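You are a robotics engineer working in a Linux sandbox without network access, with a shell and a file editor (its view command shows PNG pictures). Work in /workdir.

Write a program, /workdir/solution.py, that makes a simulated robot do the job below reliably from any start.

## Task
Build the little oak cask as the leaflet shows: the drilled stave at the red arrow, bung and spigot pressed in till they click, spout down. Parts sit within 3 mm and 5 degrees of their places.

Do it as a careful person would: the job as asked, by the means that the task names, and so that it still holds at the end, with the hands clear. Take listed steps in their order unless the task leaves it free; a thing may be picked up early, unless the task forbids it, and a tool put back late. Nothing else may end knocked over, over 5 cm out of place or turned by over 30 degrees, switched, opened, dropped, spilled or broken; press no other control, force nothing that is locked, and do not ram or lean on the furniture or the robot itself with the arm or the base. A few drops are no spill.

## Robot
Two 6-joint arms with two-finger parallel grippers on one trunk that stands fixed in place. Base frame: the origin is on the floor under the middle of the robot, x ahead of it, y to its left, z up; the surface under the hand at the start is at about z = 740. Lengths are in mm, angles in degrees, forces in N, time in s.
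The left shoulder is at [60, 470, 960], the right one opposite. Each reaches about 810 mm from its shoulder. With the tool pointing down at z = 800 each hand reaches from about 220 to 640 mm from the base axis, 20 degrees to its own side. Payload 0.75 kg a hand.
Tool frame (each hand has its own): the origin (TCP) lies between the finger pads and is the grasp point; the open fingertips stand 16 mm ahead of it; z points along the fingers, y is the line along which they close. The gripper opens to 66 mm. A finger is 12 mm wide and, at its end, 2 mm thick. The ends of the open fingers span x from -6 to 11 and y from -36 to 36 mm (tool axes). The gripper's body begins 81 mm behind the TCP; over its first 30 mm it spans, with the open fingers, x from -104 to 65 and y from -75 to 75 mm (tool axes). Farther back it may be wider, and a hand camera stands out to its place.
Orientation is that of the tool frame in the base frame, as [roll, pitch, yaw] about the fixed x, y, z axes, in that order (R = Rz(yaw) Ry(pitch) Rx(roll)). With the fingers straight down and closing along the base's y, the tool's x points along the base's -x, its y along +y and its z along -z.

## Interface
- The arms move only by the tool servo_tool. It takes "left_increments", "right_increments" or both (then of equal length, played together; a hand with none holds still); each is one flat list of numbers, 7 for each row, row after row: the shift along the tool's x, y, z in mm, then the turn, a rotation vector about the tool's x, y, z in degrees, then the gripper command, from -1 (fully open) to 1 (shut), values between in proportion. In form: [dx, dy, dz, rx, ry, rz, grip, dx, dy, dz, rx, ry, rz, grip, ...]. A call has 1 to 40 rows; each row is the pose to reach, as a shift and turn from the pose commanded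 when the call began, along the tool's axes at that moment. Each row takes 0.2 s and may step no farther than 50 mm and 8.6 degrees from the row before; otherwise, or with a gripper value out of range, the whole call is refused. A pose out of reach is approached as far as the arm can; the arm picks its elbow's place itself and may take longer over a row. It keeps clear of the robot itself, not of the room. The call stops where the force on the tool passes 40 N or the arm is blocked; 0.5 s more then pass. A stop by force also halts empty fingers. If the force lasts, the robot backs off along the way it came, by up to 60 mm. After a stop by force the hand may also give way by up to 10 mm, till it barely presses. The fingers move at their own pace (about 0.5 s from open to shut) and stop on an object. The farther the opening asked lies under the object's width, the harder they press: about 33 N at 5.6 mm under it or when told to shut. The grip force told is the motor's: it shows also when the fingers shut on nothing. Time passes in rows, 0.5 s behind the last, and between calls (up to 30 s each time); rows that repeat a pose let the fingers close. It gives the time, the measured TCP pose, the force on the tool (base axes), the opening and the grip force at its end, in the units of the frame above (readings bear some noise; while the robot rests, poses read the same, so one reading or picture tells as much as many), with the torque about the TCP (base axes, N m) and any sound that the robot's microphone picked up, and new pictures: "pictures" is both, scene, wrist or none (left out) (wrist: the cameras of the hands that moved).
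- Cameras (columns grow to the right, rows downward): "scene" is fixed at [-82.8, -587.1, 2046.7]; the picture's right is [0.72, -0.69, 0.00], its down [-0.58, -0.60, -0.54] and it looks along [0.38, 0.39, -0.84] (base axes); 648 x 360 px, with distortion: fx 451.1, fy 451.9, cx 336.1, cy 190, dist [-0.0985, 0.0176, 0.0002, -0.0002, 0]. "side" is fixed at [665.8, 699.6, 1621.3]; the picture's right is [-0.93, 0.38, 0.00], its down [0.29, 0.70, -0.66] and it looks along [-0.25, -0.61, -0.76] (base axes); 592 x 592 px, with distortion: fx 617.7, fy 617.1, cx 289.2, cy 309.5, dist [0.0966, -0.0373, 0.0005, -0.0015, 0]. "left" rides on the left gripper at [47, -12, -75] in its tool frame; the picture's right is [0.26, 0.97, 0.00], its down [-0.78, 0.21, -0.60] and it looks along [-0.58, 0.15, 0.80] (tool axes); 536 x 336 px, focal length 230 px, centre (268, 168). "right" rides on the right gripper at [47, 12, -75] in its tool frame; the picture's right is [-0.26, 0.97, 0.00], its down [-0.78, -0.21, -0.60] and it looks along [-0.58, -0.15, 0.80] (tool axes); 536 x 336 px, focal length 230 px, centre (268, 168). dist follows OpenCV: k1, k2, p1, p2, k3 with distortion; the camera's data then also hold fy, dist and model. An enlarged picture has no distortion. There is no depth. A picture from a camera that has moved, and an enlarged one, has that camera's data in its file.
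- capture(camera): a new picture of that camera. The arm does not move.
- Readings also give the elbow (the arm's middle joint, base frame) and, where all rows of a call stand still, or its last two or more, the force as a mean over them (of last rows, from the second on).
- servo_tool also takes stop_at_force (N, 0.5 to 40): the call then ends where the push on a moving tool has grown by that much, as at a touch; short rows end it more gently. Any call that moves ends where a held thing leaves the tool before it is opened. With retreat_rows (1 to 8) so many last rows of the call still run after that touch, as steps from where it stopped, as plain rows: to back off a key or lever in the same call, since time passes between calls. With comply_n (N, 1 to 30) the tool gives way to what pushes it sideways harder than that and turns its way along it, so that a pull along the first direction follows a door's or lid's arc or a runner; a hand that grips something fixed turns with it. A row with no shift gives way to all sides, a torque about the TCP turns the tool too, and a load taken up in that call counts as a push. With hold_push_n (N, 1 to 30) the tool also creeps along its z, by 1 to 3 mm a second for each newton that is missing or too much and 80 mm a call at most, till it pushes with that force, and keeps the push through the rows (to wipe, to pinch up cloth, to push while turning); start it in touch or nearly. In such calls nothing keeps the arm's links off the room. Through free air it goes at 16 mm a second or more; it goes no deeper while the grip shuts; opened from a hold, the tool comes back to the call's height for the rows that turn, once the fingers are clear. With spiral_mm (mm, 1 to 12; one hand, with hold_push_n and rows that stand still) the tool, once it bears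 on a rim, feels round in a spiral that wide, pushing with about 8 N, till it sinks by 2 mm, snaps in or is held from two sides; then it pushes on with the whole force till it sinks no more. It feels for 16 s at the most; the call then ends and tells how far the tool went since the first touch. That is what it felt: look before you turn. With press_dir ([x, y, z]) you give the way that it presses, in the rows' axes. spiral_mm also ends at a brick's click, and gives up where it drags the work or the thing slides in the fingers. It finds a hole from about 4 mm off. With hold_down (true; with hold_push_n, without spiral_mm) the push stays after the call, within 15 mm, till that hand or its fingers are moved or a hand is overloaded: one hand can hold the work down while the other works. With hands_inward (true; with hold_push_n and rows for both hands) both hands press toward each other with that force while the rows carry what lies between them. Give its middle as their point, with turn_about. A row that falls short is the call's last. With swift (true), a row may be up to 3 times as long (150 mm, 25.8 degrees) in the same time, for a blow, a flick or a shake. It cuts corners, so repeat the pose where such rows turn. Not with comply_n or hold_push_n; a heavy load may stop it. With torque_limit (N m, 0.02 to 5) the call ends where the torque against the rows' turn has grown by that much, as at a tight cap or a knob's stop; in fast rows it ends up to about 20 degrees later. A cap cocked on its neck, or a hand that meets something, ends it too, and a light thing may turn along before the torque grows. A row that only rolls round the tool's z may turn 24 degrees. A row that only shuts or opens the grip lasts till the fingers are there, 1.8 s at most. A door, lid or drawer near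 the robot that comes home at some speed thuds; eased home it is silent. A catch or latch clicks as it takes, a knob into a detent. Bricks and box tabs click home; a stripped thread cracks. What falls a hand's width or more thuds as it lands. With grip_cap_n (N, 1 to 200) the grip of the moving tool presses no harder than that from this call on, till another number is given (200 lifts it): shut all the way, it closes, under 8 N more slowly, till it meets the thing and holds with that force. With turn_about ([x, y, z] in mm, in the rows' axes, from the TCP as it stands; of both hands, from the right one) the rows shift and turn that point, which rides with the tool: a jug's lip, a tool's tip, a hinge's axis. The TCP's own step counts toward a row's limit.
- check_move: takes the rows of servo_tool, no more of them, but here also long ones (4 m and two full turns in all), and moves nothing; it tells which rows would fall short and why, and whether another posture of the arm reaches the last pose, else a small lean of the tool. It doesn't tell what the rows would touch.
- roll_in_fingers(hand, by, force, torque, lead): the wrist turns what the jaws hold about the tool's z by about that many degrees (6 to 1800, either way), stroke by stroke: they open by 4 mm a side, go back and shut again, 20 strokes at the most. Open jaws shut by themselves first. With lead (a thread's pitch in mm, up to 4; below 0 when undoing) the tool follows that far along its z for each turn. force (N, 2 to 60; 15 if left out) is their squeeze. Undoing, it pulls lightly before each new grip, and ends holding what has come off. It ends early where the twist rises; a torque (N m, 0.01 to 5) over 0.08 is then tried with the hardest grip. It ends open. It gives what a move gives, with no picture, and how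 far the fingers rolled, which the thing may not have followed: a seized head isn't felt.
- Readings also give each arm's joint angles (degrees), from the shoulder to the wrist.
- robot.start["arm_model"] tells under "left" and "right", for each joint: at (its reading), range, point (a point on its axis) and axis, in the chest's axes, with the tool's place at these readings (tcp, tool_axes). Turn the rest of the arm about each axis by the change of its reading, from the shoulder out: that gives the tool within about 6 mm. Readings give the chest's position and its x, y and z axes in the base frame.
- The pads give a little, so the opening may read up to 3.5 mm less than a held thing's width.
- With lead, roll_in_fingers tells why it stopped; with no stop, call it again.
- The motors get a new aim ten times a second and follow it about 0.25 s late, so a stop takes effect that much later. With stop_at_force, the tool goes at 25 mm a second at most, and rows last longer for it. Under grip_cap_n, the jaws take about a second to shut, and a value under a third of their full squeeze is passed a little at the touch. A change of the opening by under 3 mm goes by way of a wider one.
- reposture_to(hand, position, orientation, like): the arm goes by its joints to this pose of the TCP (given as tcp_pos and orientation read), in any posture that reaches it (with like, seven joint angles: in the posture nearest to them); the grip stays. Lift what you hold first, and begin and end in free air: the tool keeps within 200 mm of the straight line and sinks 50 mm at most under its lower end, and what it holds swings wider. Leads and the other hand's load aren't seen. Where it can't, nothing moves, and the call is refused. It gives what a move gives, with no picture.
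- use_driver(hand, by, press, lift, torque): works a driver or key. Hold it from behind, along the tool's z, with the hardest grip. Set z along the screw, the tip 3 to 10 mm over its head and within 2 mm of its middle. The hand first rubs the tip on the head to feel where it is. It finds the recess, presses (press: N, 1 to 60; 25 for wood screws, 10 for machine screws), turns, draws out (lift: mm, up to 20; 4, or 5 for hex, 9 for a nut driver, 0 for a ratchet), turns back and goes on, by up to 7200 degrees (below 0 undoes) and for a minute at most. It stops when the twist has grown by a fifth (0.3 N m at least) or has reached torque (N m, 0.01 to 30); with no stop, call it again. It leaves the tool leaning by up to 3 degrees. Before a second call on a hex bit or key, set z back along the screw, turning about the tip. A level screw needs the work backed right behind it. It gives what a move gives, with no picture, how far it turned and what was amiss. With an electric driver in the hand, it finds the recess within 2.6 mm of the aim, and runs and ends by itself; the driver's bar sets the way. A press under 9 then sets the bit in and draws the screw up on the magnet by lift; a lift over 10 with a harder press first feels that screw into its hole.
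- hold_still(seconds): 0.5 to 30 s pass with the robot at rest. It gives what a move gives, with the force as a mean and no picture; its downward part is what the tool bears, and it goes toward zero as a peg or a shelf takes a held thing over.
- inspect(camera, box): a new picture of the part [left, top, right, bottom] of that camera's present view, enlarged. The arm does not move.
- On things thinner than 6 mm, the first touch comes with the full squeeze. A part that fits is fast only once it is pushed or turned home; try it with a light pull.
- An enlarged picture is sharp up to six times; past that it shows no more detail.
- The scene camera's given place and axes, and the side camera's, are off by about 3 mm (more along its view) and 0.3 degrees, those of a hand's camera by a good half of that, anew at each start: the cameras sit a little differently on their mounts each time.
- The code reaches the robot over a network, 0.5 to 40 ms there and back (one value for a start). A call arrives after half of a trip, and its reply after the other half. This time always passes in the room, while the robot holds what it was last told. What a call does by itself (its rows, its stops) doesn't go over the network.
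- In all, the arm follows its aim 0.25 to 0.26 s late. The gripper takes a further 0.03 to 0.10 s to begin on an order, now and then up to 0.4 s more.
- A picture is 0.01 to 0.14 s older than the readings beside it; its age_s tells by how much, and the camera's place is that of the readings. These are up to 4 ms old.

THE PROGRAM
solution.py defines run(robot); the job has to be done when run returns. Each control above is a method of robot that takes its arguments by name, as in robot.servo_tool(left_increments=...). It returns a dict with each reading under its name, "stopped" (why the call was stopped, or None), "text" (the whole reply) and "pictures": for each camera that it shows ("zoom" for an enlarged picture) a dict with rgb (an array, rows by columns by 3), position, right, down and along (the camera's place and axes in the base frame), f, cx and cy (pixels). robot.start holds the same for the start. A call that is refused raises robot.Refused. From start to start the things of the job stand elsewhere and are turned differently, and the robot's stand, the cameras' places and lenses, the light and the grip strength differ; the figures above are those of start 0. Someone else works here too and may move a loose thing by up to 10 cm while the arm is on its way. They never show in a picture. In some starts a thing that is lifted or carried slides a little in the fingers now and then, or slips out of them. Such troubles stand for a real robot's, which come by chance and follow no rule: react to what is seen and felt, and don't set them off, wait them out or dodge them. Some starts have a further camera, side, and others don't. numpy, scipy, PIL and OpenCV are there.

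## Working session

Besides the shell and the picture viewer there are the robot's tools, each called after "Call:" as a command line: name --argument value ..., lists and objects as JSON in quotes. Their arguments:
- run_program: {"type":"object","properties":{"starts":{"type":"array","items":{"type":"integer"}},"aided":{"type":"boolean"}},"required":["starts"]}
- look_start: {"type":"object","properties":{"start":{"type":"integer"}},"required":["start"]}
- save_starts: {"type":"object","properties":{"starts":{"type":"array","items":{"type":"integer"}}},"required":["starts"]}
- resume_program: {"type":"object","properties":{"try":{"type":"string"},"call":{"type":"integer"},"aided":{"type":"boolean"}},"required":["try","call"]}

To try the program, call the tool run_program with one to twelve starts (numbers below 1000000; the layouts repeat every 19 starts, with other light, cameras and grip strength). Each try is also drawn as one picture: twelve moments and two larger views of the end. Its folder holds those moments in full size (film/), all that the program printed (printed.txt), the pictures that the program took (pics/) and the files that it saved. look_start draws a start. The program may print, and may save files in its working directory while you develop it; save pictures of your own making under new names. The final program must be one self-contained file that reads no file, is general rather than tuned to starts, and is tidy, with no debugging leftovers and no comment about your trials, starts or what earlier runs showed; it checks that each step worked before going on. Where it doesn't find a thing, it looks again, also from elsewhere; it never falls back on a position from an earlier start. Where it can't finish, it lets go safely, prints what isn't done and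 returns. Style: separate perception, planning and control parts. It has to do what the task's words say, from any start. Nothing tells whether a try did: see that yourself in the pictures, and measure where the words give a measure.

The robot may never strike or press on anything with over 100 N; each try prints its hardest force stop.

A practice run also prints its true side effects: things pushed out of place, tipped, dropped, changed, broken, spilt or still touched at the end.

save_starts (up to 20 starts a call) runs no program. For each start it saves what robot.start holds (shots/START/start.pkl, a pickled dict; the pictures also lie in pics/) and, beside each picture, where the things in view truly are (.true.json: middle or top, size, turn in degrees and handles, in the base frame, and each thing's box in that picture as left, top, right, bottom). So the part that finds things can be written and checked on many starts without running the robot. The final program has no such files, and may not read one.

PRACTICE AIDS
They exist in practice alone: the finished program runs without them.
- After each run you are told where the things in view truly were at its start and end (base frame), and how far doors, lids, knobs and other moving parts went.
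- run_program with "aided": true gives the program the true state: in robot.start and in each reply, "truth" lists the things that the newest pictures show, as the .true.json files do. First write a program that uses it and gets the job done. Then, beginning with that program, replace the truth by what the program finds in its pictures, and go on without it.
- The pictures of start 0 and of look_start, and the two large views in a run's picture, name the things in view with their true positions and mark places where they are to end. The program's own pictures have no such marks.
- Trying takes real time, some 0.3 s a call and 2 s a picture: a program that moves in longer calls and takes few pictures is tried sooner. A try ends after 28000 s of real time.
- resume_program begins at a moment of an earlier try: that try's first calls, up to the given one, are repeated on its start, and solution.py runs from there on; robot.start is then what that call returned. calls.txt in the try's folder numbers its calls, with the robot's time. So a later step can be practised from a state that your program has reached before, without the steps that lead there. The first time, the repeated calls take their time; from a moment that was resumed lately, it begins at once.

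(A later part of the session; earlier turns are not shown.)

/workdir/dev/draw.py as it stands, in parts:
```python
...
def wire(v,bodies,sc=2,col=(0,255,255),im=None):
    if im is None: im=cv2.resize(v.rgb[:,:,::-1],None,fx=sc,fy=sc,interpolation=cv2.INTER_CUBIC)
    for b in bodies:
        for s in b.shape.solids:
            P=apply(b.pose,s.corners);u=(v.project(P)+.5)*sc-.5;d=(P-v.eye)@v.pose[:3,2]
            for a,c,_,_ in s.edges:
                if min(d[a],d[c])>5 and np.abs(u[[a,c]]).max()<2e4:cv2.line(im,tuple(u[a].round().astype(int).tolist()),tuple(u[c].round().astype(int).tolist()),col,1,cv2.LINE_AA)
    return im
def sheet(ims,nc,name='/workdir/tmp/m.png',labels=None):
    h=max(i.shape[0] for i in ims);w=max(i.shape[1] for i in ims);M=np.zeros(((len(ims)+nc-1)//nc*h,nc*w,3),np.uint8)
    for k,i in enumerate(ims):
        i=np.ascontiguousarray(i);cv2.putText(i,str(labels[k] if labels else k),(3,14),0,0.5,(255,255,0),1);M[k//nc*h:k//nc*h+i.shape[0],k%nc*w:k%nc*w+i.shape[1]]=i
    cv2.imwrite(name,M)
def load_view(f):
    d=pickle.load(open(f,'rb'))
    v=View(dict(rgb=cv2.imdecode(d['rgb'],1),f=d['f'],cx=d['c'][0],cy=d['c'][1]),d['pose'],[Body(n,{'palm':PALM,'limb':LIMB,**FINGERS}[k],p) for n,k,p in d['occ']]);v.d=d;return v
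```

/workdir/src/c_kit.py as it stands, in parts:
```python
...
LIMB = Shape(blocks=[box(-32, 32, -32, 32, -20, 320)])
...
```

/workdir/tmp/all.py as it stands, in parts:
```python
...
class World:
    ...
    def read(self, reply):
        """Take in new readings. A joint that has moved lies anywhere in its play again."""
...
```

```bash
cd /workdir && cat src/e_world.py src/g_plan.py src/h_control.py
```

```text
# ======================================================================================
# Perception: one Kalman filter over the arms' errors, the cameras' mounts and all things.
# ======================================================================================

FIXED_CAMERAS = ("scene", "side")


def doubt(mm, degrees):
    """The covariance of a twist, from one size or three for its shift and for its turn."""
    return np.diag(np.r_[np.broadcast_to(mm, 3), np.broadcast_to(degrees, 3)] ** 2.0)


def camera_pose(picture):
    return frame(picture["position"], picture["along"], picture["down"])


def arm_bodies(hand, tool, elbow, opening):
    wrist = apply(tool, -HAND_LENGTH * Z)
    sideways = np.cross(Z, wrist - SHOULDER[hand])
    return [Body(hand, PALM, tool),
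            *[Body(hand, FINGERS[side], tool @ pose(side * opening / 2 * Y)) for side in (1, -1)],
            Body(hand, LIMB, frame(elbow, wrist - elbow, sideways)),
            Body(hand, LIMB, frame(SHOULDER[hand], elbow - SHOULDER[hand], sideways))]


class Thing(Body):
    """A body whose pose is estimated: in the room, or in the hand that holds it."""

    def __init__(self, name, shape, slot):
        super().__init__(name, shape, np.eye(4))
        self.slot, self.anchor, self.holder = slot, np.eye(4), None


class World:
    def __init__(self, start):
        self.state, self.spread = np.zeros(0), np.zeros((0, 0))
        self.things, self.joints, self.opening = [], {}, {}
        self.arm_slots = {hand: self._new_slot(np.diag(ARM_ERROR_SIZE ** 2)) for hand in HANDS}
        self.mounts = dict(CAMERA_MOUNT)
        self.camera_slots = {hand: self._new_slot(doubt(1.7, 0.2)) for hand in HANDS}
        for name in FIXED_CAMERAS:
            if name in start["pictures"]:
                self.mounts[name] = camera_pose(start["pictures"][name])
                self.camera_slots[name] = self._new_slot(doubt([3, 3, 6], 0.3))
        self.read(start)

    def _new_slot(self, spread):
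        self.state = np.r_[self.state, np.zeros(len(spread))]
        self.spread = block_diag(self.spread, spread)
        return np.arange(len(self.state) - len(spread), len(self.state))

    def read(self, reply):
        """Take in new readings. A joint that has moved lies anywhere in its play again."""
        for hand in HANDS:
            axes = Rotation.from_euler("xyz", reply[hand + "_orientation"], degrees=True).as_matrix()
            joints = backward(hand, pose(reply[hand + "_tcp_pos"], axes))
            if hand in self.joints:
                play = self.arm_slots[hand][PLAY]
                kept = np.exp(-np.abs(joints - self.joints[hand]) / 1.5)
                self.state[play] *= kept
                self.spread[play] *= kept[:, None]
                self.spread[:, play] *= kept
                self.spread[play, play] += ARM_ERROR_SIZE[PLAY] ** 2 * (1 - kept ** 2)
            self.joints[hand], self.opening[hand] = joints, reply[hand + "_gripper_width"]
        self._refresh()

    def reach(self, hand, joints):
        """Where the tool and the elbow truly are at these readings."""
        return forward(hand, joints, self.state[self.arm_slots[hand]])

    def posture(self, hand, tool):
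        """The readings at which the tool truly has this pose."""
        errors = self.state[self.arm_slots[hand]]
        aim = pose(-errors[SHIFT]) @ tool
        for _ in range(2):
            joints = backward(hand, aim) - errors[OFFSET] - errors[PLAY]
            aim = aim @ inv(forward(hand, joints, errors)[0]) @ tool
        return backward(hand, aim) - errors[OFFSET] - errors[PLAY]

    def tool(self, hand, state=None):
        state = self.state if state is None else state
        return forward(hand, self.joints[hand], state[..., self.arm_slots[hand]])[0]

    def mount(self, name, state=None):
        twist = (self.state if state is None else state)[..., self.camera_slots[name]]
        return self.mounts[name] @ pose(twist[..., :3], rot(twist[..., 3:]))

    def camera(self, name, state=None):
        return self.tool(name, state) @ self.mount(name, state) if name in HANDS else self.mount(name, state)

    def _pose_of(self, thing, state):
        twist = state[..., thing.slot]
        if thing.holder is None:
            return thing.shape.nudged(thing.anchor, twist)
        return self.tool(thing.holder, state) @ nudged(pose(PAD), twist) @ pose(-PAD) @ thing.anchor

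    def _refresh(self):
        for thing in self.things:
            thing.pose = self._pose_of(thing, self.state)

    def add(self, name, shape, at, spread):
        thing = Thing(name, shape, self._new_slot(spread))
        self.things.append(thing)
        self.put(thing, at, spread)
        return thing

    def put(self, thing, at, spread, holder=None):
        """Start afresh on a thing. The doubt of a held one is about the pads, in the tool's axes."""
        thing.holder, thing.anchor = holder, inv(self.tool(holder)) @ at if holder else at
        self.state[thing.slot] = self.spread[thing.slot] = self.spread[:, thing.slot] = 0
        self.loosen(thing, spread)
        self._refresh()

    def loosen(self, thing, spread):
        self.spread[np.ix_(thing.slot, thing.slot)] += spread

    def held_by(self, hand):
        return [thing for thing in self.things if thing.holder == hand]

    def arm(self, hand):
        return arm_bodies(hand, *self.reach(hand, self.joints[hand]), self.opening[hand])

    def in_the_way(self, name):
        """The parts of the robot that can hide things from this camera."""
        return [body for hand in HANDS for body in self.arm(hand)
                if hand != name or body.shape in FINGERS.values()]

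    def view(self, name, picture):
        return View(picture, self.camera(name), self.in_the_way(name))

    def measure(self, name, view, thing, sure=(4.0, 0.3, 1.5), **search):
        """Find a thing in the view just taken by this camera, and learn from it if it is clear."""
        others = [other for other in self.things if other is not thing]
        return self._measure(name, view, thing, lambda state: self._pose_of(thing, state),
                             others, sure, doubt(0.2, 0.08), search)

    def measure_fingers(self, hand, view):
        """Learn where the camera sits on the hand from the open fingers in its view."""
        view = copy.copy(view)
        view.occluders = []
        return self._measure(hand, view, Body(hand, OPEN_FINGERS, self.tool(hand)),
                             lambda state: self.tool(hand, state), [], (8.0, 0.35, 2.0), doubt(0.5, 0.5), {})

    def _measure(self, name, view, body, pose_of, others, sure, noise, search):
        camera, start = self.camera(name), pose_of(self.state)

        def seeming_twist(state):
            return body.shape.twist(start, camera @ inv(self.camera(name, state)) @ pose_of(state))

        slopes = seeming_twist(self.state + 0.01 * np.eye(len(self.state))).T / 0.01
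        expected = slopes @ self.spread @ slopes.T + noise
        view.pose = camera
        fit = locate([view], body, expected, others, **search)
        if np.any(np.array([fit.score, fit.share, fit.lead]) < sure):
            return None
        gain = self.spread @ slopes.T @ np.linalg.inv(expected)
        seen, change = body.shape.twist(start, fit.pose), np.zeros(len(self.state))
        for _ in range(3):
            change = gain @ (seen - seeming_twist(self.state + change) + slopes @ change)
        self.state += change
        self.spread -= gain @ (expected - fit.spread) @ gain.T
        self.spread = (self.spread + self.spread.T) / 2
        self._refresh()
        view.pose, view.occluders = self.camera(name), self.in_the_way(name)
        return fit

    def doubt_between(self, thing, point, other):
        """The covariance of a point that rides on a thing, as placed in the other's frame."""
        def place(state):
            return apply(inv(self._pose_of(other, state)) @ self._pose_of(thing, state), point)

        slopes = (place(self.state + 0.01 * np.eye(len(self.state))) - place(self.state)).T / 0.01
        return slopes @ self.spread @ slopes.T


# ======================================================================================
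# Planning: clearances, routes and viewpoints.
# ======================================================================================

FAR = 25.0
TRAVEL_CLEARANCE = 14.0
JOINT_COST = np.array([1, 1, 1, 0.5, 0.6, 0.35])
REST = {"left": np.array([-15.0, -30, 105, 0, 85, 0]), "right": np.array([15.0, -30, 105, 0, 85, 0])}


def clearance(shape, poses, obstacles, far=FAR):
    """For each pose of a shape, its least distance from the obstacles, up to far."""
    least = np.full(len(poses), far)
    middles = apply(poses, shape.centre)
    for obstacle in obstacles:
        near = np.flatnonzero(norm(middles - obstacle.centre) < shape.radius + obstacle.shape.radius + far)
        if not len(near):
            continue
        relative = inv(obstacle.pose) @ poses[near]
        for piece in shape.bulk:
            centres = apply(relative, piece.centre)
            for solid in obstacle.shape.bulk:
                close = (solid.distance(centres) < piece.radius + least[near]) & (least[near] > -6)
                if close.any():
                    found = solid.distance(apply(relative[close], piece.skin)).min(1)
                    least[near[close]] = np.minimum(least[near[close]], found)
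    return least


def hand_clearance(tools, opening, obstacles):
    """The room around a hand at each pose; its body has to keep farther off than its fingers."""
    fingers = [clearance(FINGERS[side], tools @ pose(np.multiply.outer(side * opening / 2, Y)), obstacles)
               for side in (1, -1)]
    return np.min([*fingers, clearance(PALM, tools, obstacles, FAR + 6) - 6], 0)


class Planner:
    def __init__(self, world):
        self.world = world
        self.random = np.random.default_rng(1)
        self.keep_out = []

    def room(self, without=()):
        """Everything that is in nobody's hand."""
        return [thing for thing in self.world.things
                if thing.holder is None and thing not in without] + self.keep_out

    def surroundings(self, hand, without=()):
        """The room, the other arm and what that holds."""
        return (self.room(without) + self.world.arm(OTHER[hand])
                + [thing for thing in self.world.held_by(OTHER[hand]) if thing not in without])

    def arm_clearance(self, hand, joints, obstacles, opening=None):
        """The room around the arm and what it holds, in each of these postures."""
        world = self.world
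        opening = world.opening[hand] if opening is None else opening
        tools, elbows = world.reach(hand, joints)
        forearms = arm_bodies(hand, tools, elbows, 0)[3].pose
        gaps = [hand_clearance(tools, opening, obstacles + [STAND]),
                clearance(LIMB, forearms, obstacles, FAR + 10) - 10]
        gaps += [clearance(thing.shape, tools @ inv(world.tool(hand)) @ thing.pose, obstacles + [STAND])
                 for thing in world.held_by(hand)]
        return np.min(gaps, 0)

    def line(self, hand, tools):
        """Postures that lead the tool straight through these poses, or None if there are none."""
        steps = []
        for a, b in zip([self.world.tool(hand), *tools], tools):
            mm, degrees = gap(a, b)
            count = int(max(mm / 12, degrees / 4)) + 1
            steps += list(nudged(a, np.outer(np.arange(1, count + 1) / count, twist_between(a, b))))
        joints = np.vstack([self.world.joints[hand], self.world.posture(hand, np.array(steps))])
        smooth = np.abs(np.diff(joints, axis=0)).max() < 25
        return joints[1:] if smooth and room_to_move(joints[1:]).min() > -4 else None

    def route(self, hand, goal, opening=None):
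        """Postures that lead to the goal clear of everything, or None."""
        start, obstacles = self.world.joints[hand], self.surroundings(hand)
        ends = np.array([start, goal])
        tight = np.minimum(self.arm_clearance(hand, ends, obstacles, opening), TRAVEL_CLEARANCE) - 1.5
        end_tools = self.world.reach(hand, ends)[0]

        def passable(a, b):
            steps = np.linspace(a, b, int(np.abs((b - a) * JOINT_COST).sum() / 2.5) + 3)
            away = norm(self.world.reach(hand, steps)[0][:, None, :3, 3] - end_tools[:, :3, 3])
            needed = np.minimum((tight + np.maximum(away - 15, 0) / 5).min(1), TRAVEL_CLEARANCE)
            return (self.arm_clearance(hand, steps, obstacles, opening) >= needed).all()

        if passable(start, goal):
            return ends[1:]
        backed = [pose(up * Z) @ tool @ pose(-back * Z) for tool in end_tools
                  for up, back in ((0, 50), (50, 0), (120, 0), (50, 70), (200, 0), (120, 120))]
        between = start + self.random.random((40, 1)) * (goal - start)
        between += self.random.normal([0, -18, 0, 0, 0, 0], [12, 14, 18, 20, 20, 25], (40, 6))
        stops = np.vstack([self.world.posture(hand, np.array(backed)), between, REST[hand]])
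        stops = np.clip(stops, JOINT_LOW, JOINT_HIGH)
        stops = np.vstack([ends, stops[self.arm_clearance(hand, stops, obstacles, opening) >= tight.min()]])
        costs, known = norm((stops[:, None] - stops) * JOINT_COST) + 5, set()
        costs[0, 1] = costs[1, 0] = np.inf
        for _ in range(150):
            before = dijkstra(costs, indices=1, return_predecessors=True)[1]
            if before[0] < 0:
                break
            way = [0]
            while way[-1] != 1:
                way.append(before[way[-1]])
            for a, b in zip(way, way[1:]):
                if (a, b) not in known and not passable(stops[a], stops[b]):
                    costs[a, b] = costs[b, a] = np.inf
                    break
                known.add((a, b))
            else:
                return stops[way[1:]]
        return None

    def viewpoint(self, hand, points, known, scenery, obstacles, distances, elevations, opening=FULL_OPENING):
        """The posture from which the hand's camera adds most to what is known of the points.

        known holds each point's information matrix. Returns (posture, gain) or None.
        """
        world, count = self.world, 2500
        weight = 1 / np.trace(known, axis1=1, axis2=2)
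        targets = points[self.random.choice(len(points), count, p=weight / weight.sum())]
        steep = np.radians(self.random.uniform(*elevations, count))[:, None]
        looks = heading(self.random.uniform(-180, 180, count)) * np.cos(steep) - Z * np.sin(steep)
        eyes = targets - looks * self.random.uniform(*distances, count)[:, None]
        in_picture = np.c_[self.random.uniform([-0.3, -0.5], [0.5, -0.05], (count, 2)), np.ones(count)]
        cameras = frame(eyes, looks, self.random.normal(size=(count, 3))) @ inv(frame(0 * Z, in_picture, Y))
        joints = world.posture(hand, cameras @ inv(world.mount(hand)))
        usable = np.flatnonzero(room_to_move(joints) > 3)[:300]
        joints, cameras = joints[usable], cameras[usable]
        local = apply(inv(cameras), points)
        seen = (np.abs(local[..., :2]) < local[..., 2:] * [1.05, 0.66]).all(-1)
        own = arm_bodies(hand, inv(world.mount(hand)), Z, opening)[1:3]
        own += [Body(hand, thing.shape, inv(world.camera(hand)) @ thing.pose) for thing in world.held_by(hand)]
        seen[seen] = ~hidden_by(own, np.zeros(3), local[seen], 2.0)
        eyes, spots = np.broadcast_arrays(cameras[:, None, :3, 3], points)
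        seen[seen] = ~hidden_by(scenery, eyes[seen], spots[seen])
        gains = (np.linalg.slogdet(known + bearing_information(eyes, spots) * seen[..., None, None])[1]
                 - np.linalg.slogdet(known)[1]).mean(1)
        effort = norm((joints - world.joints[hand]) * JOINT_COST)
        order = np.argsort(-gains * (1 - effort / 900))
        for batch in np.array_split(order, 8):
            if len(batch):
                free = batch[self.arm_clearance(hand, joints[batch], obstacles, opening) >= FAR]
                if len(free):
                    return joints[free[0]], gains[free[0]]
        return None


def bearing_information(eyes, points):
    """What a look from each eye tells of each point's place, in units of a look from 300 mm."""
    rays = points - eyes
    across = np.eye(3) - unit(rays)[..., None] * unit(rays)[..., None, :]
    return across * (300 / np.maximum(norm(rays), 150))[..., None, None] ** 2


# ======================================================================================
# Control: moving the soft arms, working the grippers and taking pictures.
# ======================================================================================

FRICTION_LAG = np.array([0.26, 0.72, 0.48, 0.2, 0.17, 0.27])
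SHUT = 0.0


class Setback(Exception):
    """A step didn't work; the work can go on from a new look at things."""


class Driver:
    """Plays joint paths as servo rows, leading each joint by the lag that friction gives it."""

    def __init__(self, robot, world):
        self.robot, self.world, self.reply = robot, world, robot.start
        self.aim = dict(world.joints)
        self.droop = {hand: np.zeros(6) for hand in HANDS}
        self.opening = {hand: FULL_OPENING for hand in HANDS}
        self.aim_is_known = {hand: False for hand in HANDS}

    def _take(self, reply):
        self.reply = reply
        self.world.read(reply)

    def regain_aim(self, hand):
        """In free air, set the commanded pose to the present one, so that it is known again."""
        if not self.aim_is_known[hand]:
            joints = self.world.joints[hand]
            try:
                self._take(self.robot.reposture_to(hand=hand, position=list(self.reply[hand + "_tcp_pos"]),
                                                   orientation=list(self.reply[hand + "_orientation"])))
                self.aim[hand], self.aim_is_known[hand] = joints, True
            except self.robot.Refused:
                pass

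    def _play(self, hand, aims, **options):
        """Send commanded postures as rows. Returns whether all of them ran."""
        for first in range(0, len(aims), 40):
            rows = inv(forward(hand, self.aim[hand])[0]) @ forward(hand, aims[first:first + 40])[0]
            grip = np.full(len(rows), 1 - 2 * self.opening[hand] / FULL_OPENING)
            increments = np.c_[rows[:, :3, 3], rotvec(rows), grip].ravel().tolist()
            self._take(self.robot.servo_tool(**{hand + "_increments": increments}, **options))
            if self.reply["stopped"]:
                self.aim[hand], self.aim_is_known[hand] = self.world.joints[hand], False
                return False
            self.aim[hand] = aims[first:first + 40][-1]
        return True

    def _in_rows(self, hand, stops, pace):
        """Cut a path into rows of at most pace mm, slower at its two ends."""
        fine = np.vstack([np.linspace(a, b, 40)[1:] for a, b in zip([self.aim[hand], *stops], stops)])
        fine = np.vstack([self.aim[hand], fine])
        tools = forward(hand, fine)[0]
        mm, degrees = gap(tools[:-1], tools[1:])
        effort = np.max([mm / pace, degrees / min(7.5, pace / 3), np.abs(np.diff(fine, axis=0)).max(1) / 11], 0)
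        done = np.r_[0, np.cumsum(effort + 1e-9)]
        marks = np.linspace(0, done[-1], int(done[-1]) + 2)[1:]
        if done[-1] > 1.5:
            marks = np.r_[marks[0] / 3, marks[:-1], done[-1] - marks[0] / 3, done[-1]]
        return np.column_stack([np.interp(marks, done, column) for column in fine.T])

    def follow(self, hand, path, pace=40.0, opening=None, in_touch=False, **options):
        """Lead the readings through these postures. Returns whether the move ran to its end."""
        if opening is not None:
            self.opening[hand] = opening
        path = np.atleast_2d(path)
        steps = np.diff(np.vstack([self.world.joints[hand], path]), axis=0)
        ways = np.clip(steps / 0.12, -1, 1)
        aims = path + FRICTION_LAG * ways - self.droop[hand]
        first = self.world.joints[hand] + (path[0] - self.world.joints[hand]) * 0.05
        stops = np.vstack([first + FRICTION_LAG * ways[0] - self.droop[hand], aims])
        finished = self._play(hand, self._in_rows(hand, stops, pace), **options)
        if finished and not in_touch:
            miss = self.world.joints[hand] - path[-1]
            if np.abs(miss).max() > 3:
                self.aim_is_known[hand] = False
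                return False
            self.droop[hand] += 0.35 * miss * np.abs(ways[-1])
        return finished

    def grip(self, hand, opening):
        self.opening[hand] = opening
        self._play(hand, np.array([self.aim[hand]] * 3))
        return self.world.opening[hand]

    def picture(self, camera, around=None):
        """A new view; with points to look around, an enlarged one of their surroundings."""
        if around is None:
            return self.world.view(camera, self.robot.capture(camera=camera)["pictures"][camera])
        whole = self.world.view(camera, self.robot.start["pictures"][camera])
        pixels = whole.project(around)
        low, high = pixels.min(0), pixels.max(0)
        half = whole.size / 2 * np.clip(((high - low + 16) / whole.size).max(), 1 / 6, 1)
        middle = np.clip((low + high) / 2, half, whole.size - half)
        frame_box = np.r_[middle - half, middle + half].astype(int).tolist()
        return self.world.view(camera, self.robot.inspect(camera=camera, box=frame_box)["pictures"]["zoom"])
```

```bash
cd /workdir && cat dev/lib.py dev/draw.py dev/rec.py tmp/exp.py tmp/t3.py; ls tmp runs runs/011_start0; cat runs/011_start0/log.txt; ls shots shots/0 shots/0/pics; cat shots/0/pics/*scene*.true.json | head -c 3000
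```

```text
import os
os.environ['OPENBLAS_NUM_THREADS']='1'
import glob,pickle,time,sys,json
exec(compile(''.join(open(f).read() for f in sorted(glob.glob('/workdir/src/*.py'))),'/workdir/tmp/all.py','exec'))
open('/workdir/tmp/all.py','w').write(''.join(open(f).read() for f in sorted(glob.glob('/workdir/src/*.py'))))
np.set_printoptions(precision=2,suppress=True,linewidth=170)
exec(open('/workdir/dev/draw.py').read())
def truth(s):
    out={}
    for f in glob.glob(f'/workdir/shots/{s%19}/pics/*.true.json'):
        for t in json.load(open(f))['things']: out[t['name'],tuple(t['centre'])]=t
    return list(out.values())
def true_base(s):
    return [np.array(t['centre'][:2]+[789.5])-[-160,243,0] for t in truth(s) if t['name']=='charred stick'][0]
def draw(v,bodies,sc=2,col=(0,255,0),im=None,others=(),occ=True):
    if im is None: im=cv2.resize(v.rgb[:,:,::-1],None,fx=sc,fy=sc,interpolation=cv2.INTER_CUBIC)
    if not occ: v=copy.copy(v);v.occluders=[]
    for b in bodies:
        o=Outline(v,b,[x for x in [*bodies,*others] if x is not b])
        for u in (v.project(apply(b.pose,o.points))+.5)*sc-.5:
            cv2.circle(im,(int(round(u[0]*16)),int(round(u[1]*16))),11,col,-1,cv2.LINE_AA,4)
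    return im
def wire(v,bodies,sc=2,col=(0,255,255),im=None):
    if im is None: im=cv2.resize(v.rgb[:,:,::-1],None,fx=sc,fy=sc,interpolation=cv2.INTER_CUBIC)
    for b in bodies:
        for s in b.shape.solids:
            P=apply(b.pose,s.corners);u=(v.project(P)+.5)*sc-.5;d=(P-v.eye)@v.pose[:3,2]
            for a,c,_,_ in s.edges:
                if min(d[a],d[c])>5 and np.abs(u[[a,c]]).max()<2e4:cv2.line(im,tuple(u[a].round().astype(int).tolist()),tuple(u[c].round().astype(int).tolist()),col,1,cv2.LINE_AA)
    return im
def sheet(ims,nc,name='/workdir/tmp/m.png',labels=None):
    h=max(i.shape[0] for i in ims);w=max(i.shape[1] for i in ims);M=np.zeros(((len(ims)+nc-1)//nc*h,nc*w,3),np.uint8)
    for k,i in enumerate(ims):
        i=np.ascontiguousarray(i);cv2.putText(i,str(labels[k] if labels else k),(3,14),0,0.5,(255,255,0),1);M[k//nc*h:k//nc*h+i.shape[0],k%nc*w:k%nc*w+i.shape[1]]=i
    cv2.imwrite(name,M)
def load_view(f):
    d=pickle.load(open(f,'rb'))
    v=View(dict(rgb=cv2.imdecode(d['rgb'],1),f=d['f'],cx=d['c'][0],cy=d['c'][1]),d['pose'],[Body(n,{'palm':PALM,'limb':LIMB,**FINGERS}[k],p) for n,k,p in d['occ']]);v.d=d;return v


# ---- development only: recording
import os,pickle,time
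_n=[0]
def save_view(w,name,v,tag=''):
    _n[0]+=1
    d=dict(name=name,rgb=cv2.imencode('.png',v.rgb)[1],f=v.focal,c=v.middle+.5,pose=v.pose,occ=[(b.name,'palm' if b.shape is PALM else 'limb' if b.shape is LIMB else [k for k in FINGERS if FINGERS[k] is b.shape][0],b.pose) for b in v.occluders],things=[(t.name,t.pose,t.holder) for t in w.things],tag=tag,tools={h:w.tool(h) for h in HANDS})
    pickle.dump(d,open(f'v{_n[0]:03d}.pkl','wb'));return _n[0]

def run(robot):
    t0=time.time();c0=time.process_time()
    w=World(robot.start);D=Driver(robot,w);P=Planner(w)
    for h in HANDS:
        w.measure_fingers(h,w.view(h,robot.start['pictures'][h]));D.regain_aim(h)
    for h in HANDS: D.follow(h,REST[h])
    kit=w.add('kit',KIT,pose([520,0,789.5]),doubt([50,70,4],[.1,.1,2]))
    v=D.picture('scene',box(280,850,-450,450,740,800));f=w.measure('scene',v,kit,samples=8000);print('kit',kit.pose[:3,3].round(1),f and round(f.lead))
    leaf=w.add('leaflet',LEAFLET,kit.pose@pose([190,0,TABLE_LEVEL]),doubt([20,35,2],[.3,1.5,9]))
    f=w.measure('scene',v,leaf);print('leaf',f and round(f.lead));save_view(w,'scene',v)
    P.keep_out=[Body('unknown',Shape(blocks=[box(-240,300,-600,700,-50,135)]),kit.pose)]
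    for h,ys,n in(('left',(70,540),8),('right',(-440,-60),4)):
        g=np.array([[x,y,-30] for x in np.arange(-220,201,52) for y in np.arange(ys[0],ys[1]+1,52)]);pts=apply(kit.pose,g)
        known=np.tile(np.eye(3)*.08,(len(pts),1,1))
        for k in range(n):
            t=time.process_time()
            q,gain=P.viewpoint(h,pts,known,[kit,leaf],P.surroundings(h),(260,380),(40,85),FULL_OPENING)
            r=P.route(h,q);t1=time.process_time()-t
            if r is None:print('no route');continue
            ok=D.follow(h,r);v=D.picture(h)
            if k<3:w.measure_fingers(h,v)
            f=w.measure(h,v,kit);g=w.measure(h,v,leaf) if k<2 else None
            seen=v.shows(pts,[kit,leaf]);known+=bearing_information(v.eye,pts)*seen[:,None,None]
            print(h,save_view(w,h,v),ok,len(r),round(gain,2),seen.sum(),(w.joints[h]-q).round(1),f and (round(f.score),round(f.lead)),round(t1,1),file=open('log.txt','a'))
        D.follow(h,P.route(h,REST[h]))
    v=D.picture('scene',apply(kit.pose,box(-220,200,70,540,-50,-20)));w.measure('scene',v,kit);save_view(w,'scene',v)
    if 'side' in w.mounts:
        v=D.picture('side');w.measure('side',v,kit)
        D.follow('left',P.route('left',w.posture('left',frame([470,150,1000],[.3,-.3,-.9],[1,.5,0]))))
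        for h in HANDS:
            v=D.picture('side',apply(w.tool(h),box(-70,50,-50,50,-200,20)));save_view(w,'side',v,h)
    print(round(time.time()-t0),round(time.process_time()-c0),D.reply['clock'])
exec(open('dev/lib.py').read())
ims=[]
for f in sorted(glob.glob(sys.argv[1]+'/v*.pkl'))[:12]:
    v=load_view(f);B=[Body(n,{'kit':KIT,'leaflet':LEAFLET}[n],p) for n,p,h in v.d['things']]
    im=draw(v,B,1)
    if v.d['name']=='scene':wire(v,v.occluders+[STAND],1,im=im)
    ims.append(im)
sheet(ims,3)
runs:
002_start0
003_start0
004_start0
005_start0
006_start0
007_start0
007_start17
008_start0
009_start0
009_start1
009_start2
009_start3
009_start4
009_start5
010_start13
010_start3
011_start0
011_start1
011_start14
011_start15
011_start16
011_start2
011_start4
011_start6
011_start7
011_start9

runs/011_start0:
calls.txt
film
film.png
log.txt
pics
printed.txt
solution.py
v001.pkl
v002.pkl
v003.pkl
v004.pkl
v005.pkl
v006.pkl
v007.pkl
v008.pkl
v009.pkl
v010.pkl
v011.pkl
v012.pkl
v013.pkl
v014.pkl
v015.pkl
v016.pkl

tmp:
all.py
an.py
an2.py
an3.py
exp.py
leaf.py
leaf2.py
m.png
reg0.pkl
reg1.pkl
reg2.pkl
reg3.pkl
reg5.pkl
reg9.pkl
scene0.png
scene1.png
side0.png
side1.png
sides.png
t1.py
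t2.py
t3.py
t4.py
t5.py
t6.py
t7.py
t8.py
t9.py
left 2 True 1 2.35 50 [ 0.2  1.5  0.2  0.1 -0.5  0.3] (180, 72) 0.2
left 3 True 1 1.67 54 [ 0.3  1.   0.3 -0.   0.3  0.3] (98, 98) 0.1
left 4 True 1 0.94 51 [-0.2  0.7  0.3  0.1 -0.1 -0.1] (168, 168) 0.1
left 5 True 1 0.68 55 [-0.1 -0.1 -0.6 -0.2  0.3 -0.1] (65, 65) 0.1
left 6 True 1 0.52 59 [-0.2 -0.7 -0.1  0.3 -0.2 -0.1] (91, 91) 0.1
left 7 True 1 0.41 54 [ 0.2  0.4  0.3 -0.1  0.1  0.1] (62, 62) 0.1
left 8 True 1 0.44 55 [-0.2 -0.2  1.6 -0.3 -0.6 -0.6] (135, 135) 0.1
left 9 True 2 0.35 59 [ 0.   0.  -0.4 -0.2  0.1  0.1] (155, 58) 0.2
right 10 True 1 3.31 58 [ 0.2  1.3 -0.3  0.1  0.3 -0.1] None 0.1
right 11 True 1 1.72 53 [ 0.1  0.1  0.8 -0.1 -0.4  0.6] (33, 6) 0.1
right 12 True 1 1.15 53 [ 0.3  0.5 -0.1 -0.1  0.2 -0.1] (117, 43) 0.1
right 13 True 2 0.91 58 [-0.1  0.4  0.5 -0.2 -0.1 -0. ] (14, 7) 0.2
shots:
0
1
10
11
12
13
14
15
16
17
18
2
3
4
5
6
7
8
9

shots/0:
pics
start.pkl

shots/0/pics:
000_left.json
000_left.png
000_left.true.json
000_right.json
000_right.png
000_right.true.json
000_scene.json
000_scene.png
000_scene.true.json
000_side.json
000_side.png
000_side.true.json
{"time_s": 0.0, "things": [{"name": "tap stave", "centre": [447.0, 170.0, 836.0], "size": [38.0, 164.0, 17.0], "yaw": -90.0, "tilt": 90, "foot_top_z": [754.0, 918.0], "box": [288, 136, 293, 153]}, {"name": "oak stave", "centre": [474.0, 140.0, 776.0], "size": [38.0, 17.0, 164.0], "yaw": -72.0, "tilt": 90, "foot_top_z": [768.0, 785.0]}, {"name": "oak stave", "centre": [507.0, 350.0, 758.0], "size": [38.0, 17.0, 164.0], "yaw": -176.0, "tilt": 90, "foot_top_z": [750.0, 767.0], "box": [258, 118, 289, 146]}, {"name": "oak stave", "centre": [672.0, 308.0, 755.0], "size": [38.0, 17.0, 164.0], "yaw": -89.0, "tilt": 95, "foot_top_z": [740.0, 770.0], "box":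 [298, 103, 333, 127]}, {"name": "oak stave", "centre": [552.0, 224.0, 836.0], "size": [38.0, 17.0, 164.0], "yaw": -90.0, "tilt": 0, "foot_top_z": [754.0, 918.0], "box": [301, 111, 310, 134]}, {"name": "oak stave", "centre": [628.0, 254.0, 763.0], "size": [38.0, 17.0, 164.0], "yaw": 154.0, "tilt": 87, "foot_top_z": [748.0, 777.0], "box": [306, 109, 324, 145]}, {"name": "oak stave", "centre": [639.0, 70.0, 753.0], "size": [38.0, 17.0, 164.0], "yaw": 31.0, "tilt": 98, "foot_top_z": [729.0, 777.0], "box": [333, 149, 376, 165]}, {"name": "oak stave", "centre": [397.0, 364.0, 756.0], "size": [38.0, 17.0, 164.0], "yaw": 121.0, "tilt": 93, "foot_top_z": [742.0, 771.0], "box": [238, 128, 261, 164]}, {"name": "oak stave", "centre": [412.0, 404.0, 764.0], "size": [38.0, 17.0, 164.0], "yaw": -169.0, "tilt": 107, "foot_top_z": [732.0, 797.0], "box": [227, 127, 262, 145]}, {"name": "oak stave", "centre": [460.0, 228.0, 774.0], "size": [38.0, 17.0, 164.0], "yaw": 80.0, "tilt": 90, "foot_top_z": [764.0, 784.0], "box": [265, 149, 289, 167]}, {"name": "iron hoop", "centre": [566.0, -406.0, 760.0], "size": [126.0, 126.0, 20.0], "yaw": 19.0, "tilt": 0, "foot_top_z": [750.0, 770.0], "box": [424, 236, 466, 276]}, {"name": "steel hoop", "centre": [359.0, -115.0, 758.0], "size": [121.0, 121.0, 16.0], "yaw": 96.0, "tilt": 0, "foot_top_z": [750.0, 766.0], "box": [329, 220, 352, 246]}, {"name": "brass hoop", "centre": [355.0, -335.0, 758.0], "size": [116.0, 116.0, 16.0], "yaw": -30.0, "tilt": 0, "foot_top_z": [750.0, 766.0], "box": [362, 267, 402, 306]}, {"name": "charred stick", "centre": [358.0, 223.0, 813.0], "size": [17.0, 17.0, 120.0], "yaw": -90.0, "tilt": 0, "foot_top_z": [753.0, 873.0], "box": [258, 153, 267, 174]}, {"name": "cask lid", "centre": [600.0, -199.0, 766.0], "size": [110.0, 110.0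, 32.0], "yaw": -16.0, "tilt": 0, "foot_top_z": [750.0, 782.0], "box": [386, 194, 419, 223]}, {"name": "cork bung", "centre": [321.0, 145.0, 764.0], "size": [27.0, 27.0, 29.0], "yaw": -43.0, "tilt": 0, "foot_top_z": [750.0, 779.0], "box": [266, 188, 275, 197]}]}
```

View /workdir/start0/pics/000_side.png

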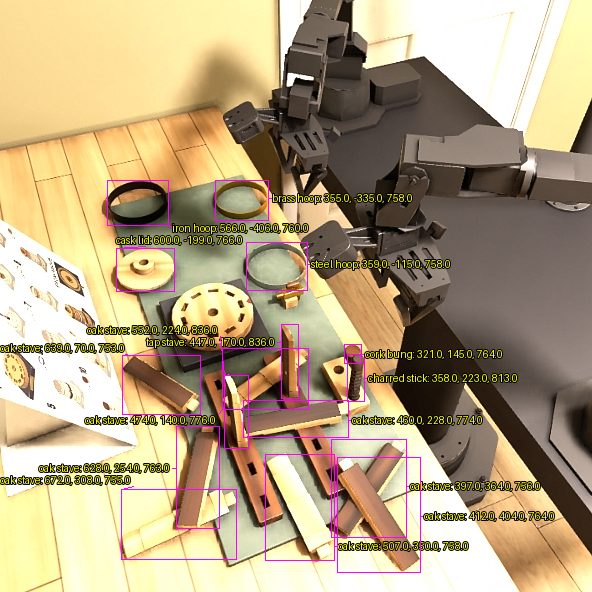

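```bash
cd /workdir && cat > tmp/t10.py <<'E'
exec(open('dev/lib.py').read())
ims=[]
for s in (0,2,4):
  for k in (15,16):
    f=f'runs/011_start{s}/v{k:03d}.pkl'
    if not os.path.exists(f): continue
    v=load_view(f)
    h=v.d['tag']
    im=wire(v,[b for b in v.occluders if b.name==h and b.shape is not LIMB],1)
    ims+= [im]
print(len(ims))
sheet(ims[:6],3)
E
python3 tmp/t10.py; ls runs/011_start*/v015.pkl
```

```text
6
runs/011_start0/v015.pkl
runs/011_start1/v015.pkl
runs/011_start14/v015.pkl
runs/011_start15/v015.pkl
runs/011_start16/v015.pkl
runs/011_start2/v015.pkl
runs/011_start4/v015.pkl
runs/011_start6/v015.pkl
runs/011_start7/v015.pkl
runs/011_start9/v015.pkl
```

View /workdir/tmp/m.png

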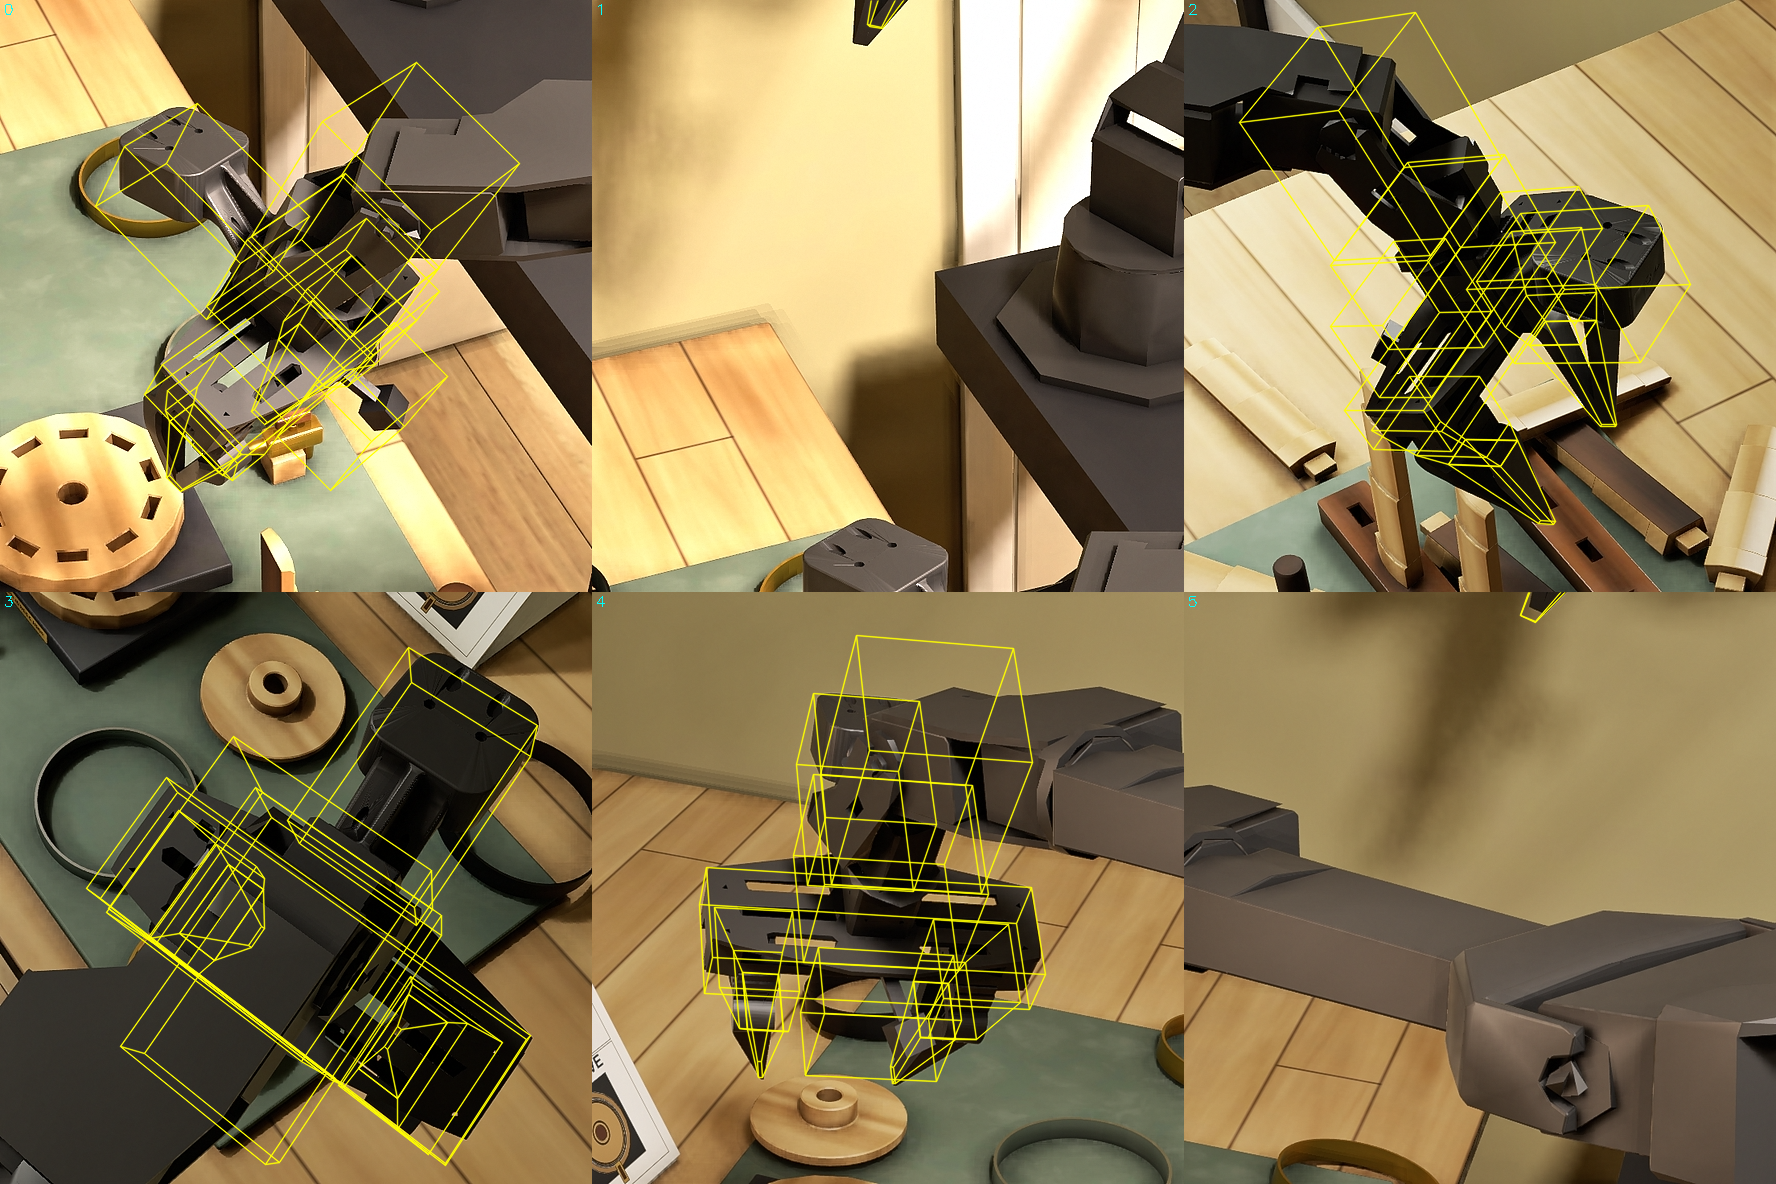

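```bash
cd /workdir && cat > tmp/t11.py <<'E'
exec(open('dev/lib.py').read())
ims=[]
for k in range(2,11):
    v=load_view(f'{sys.argv[1]}/v{k:03d}.pkl')
    ims+= [v.rgb[:,:,::-1].copy()]
sheet(ims,3)
E
python3 tmp/t11.py runs/011_start0
```

```text
(no output)
```

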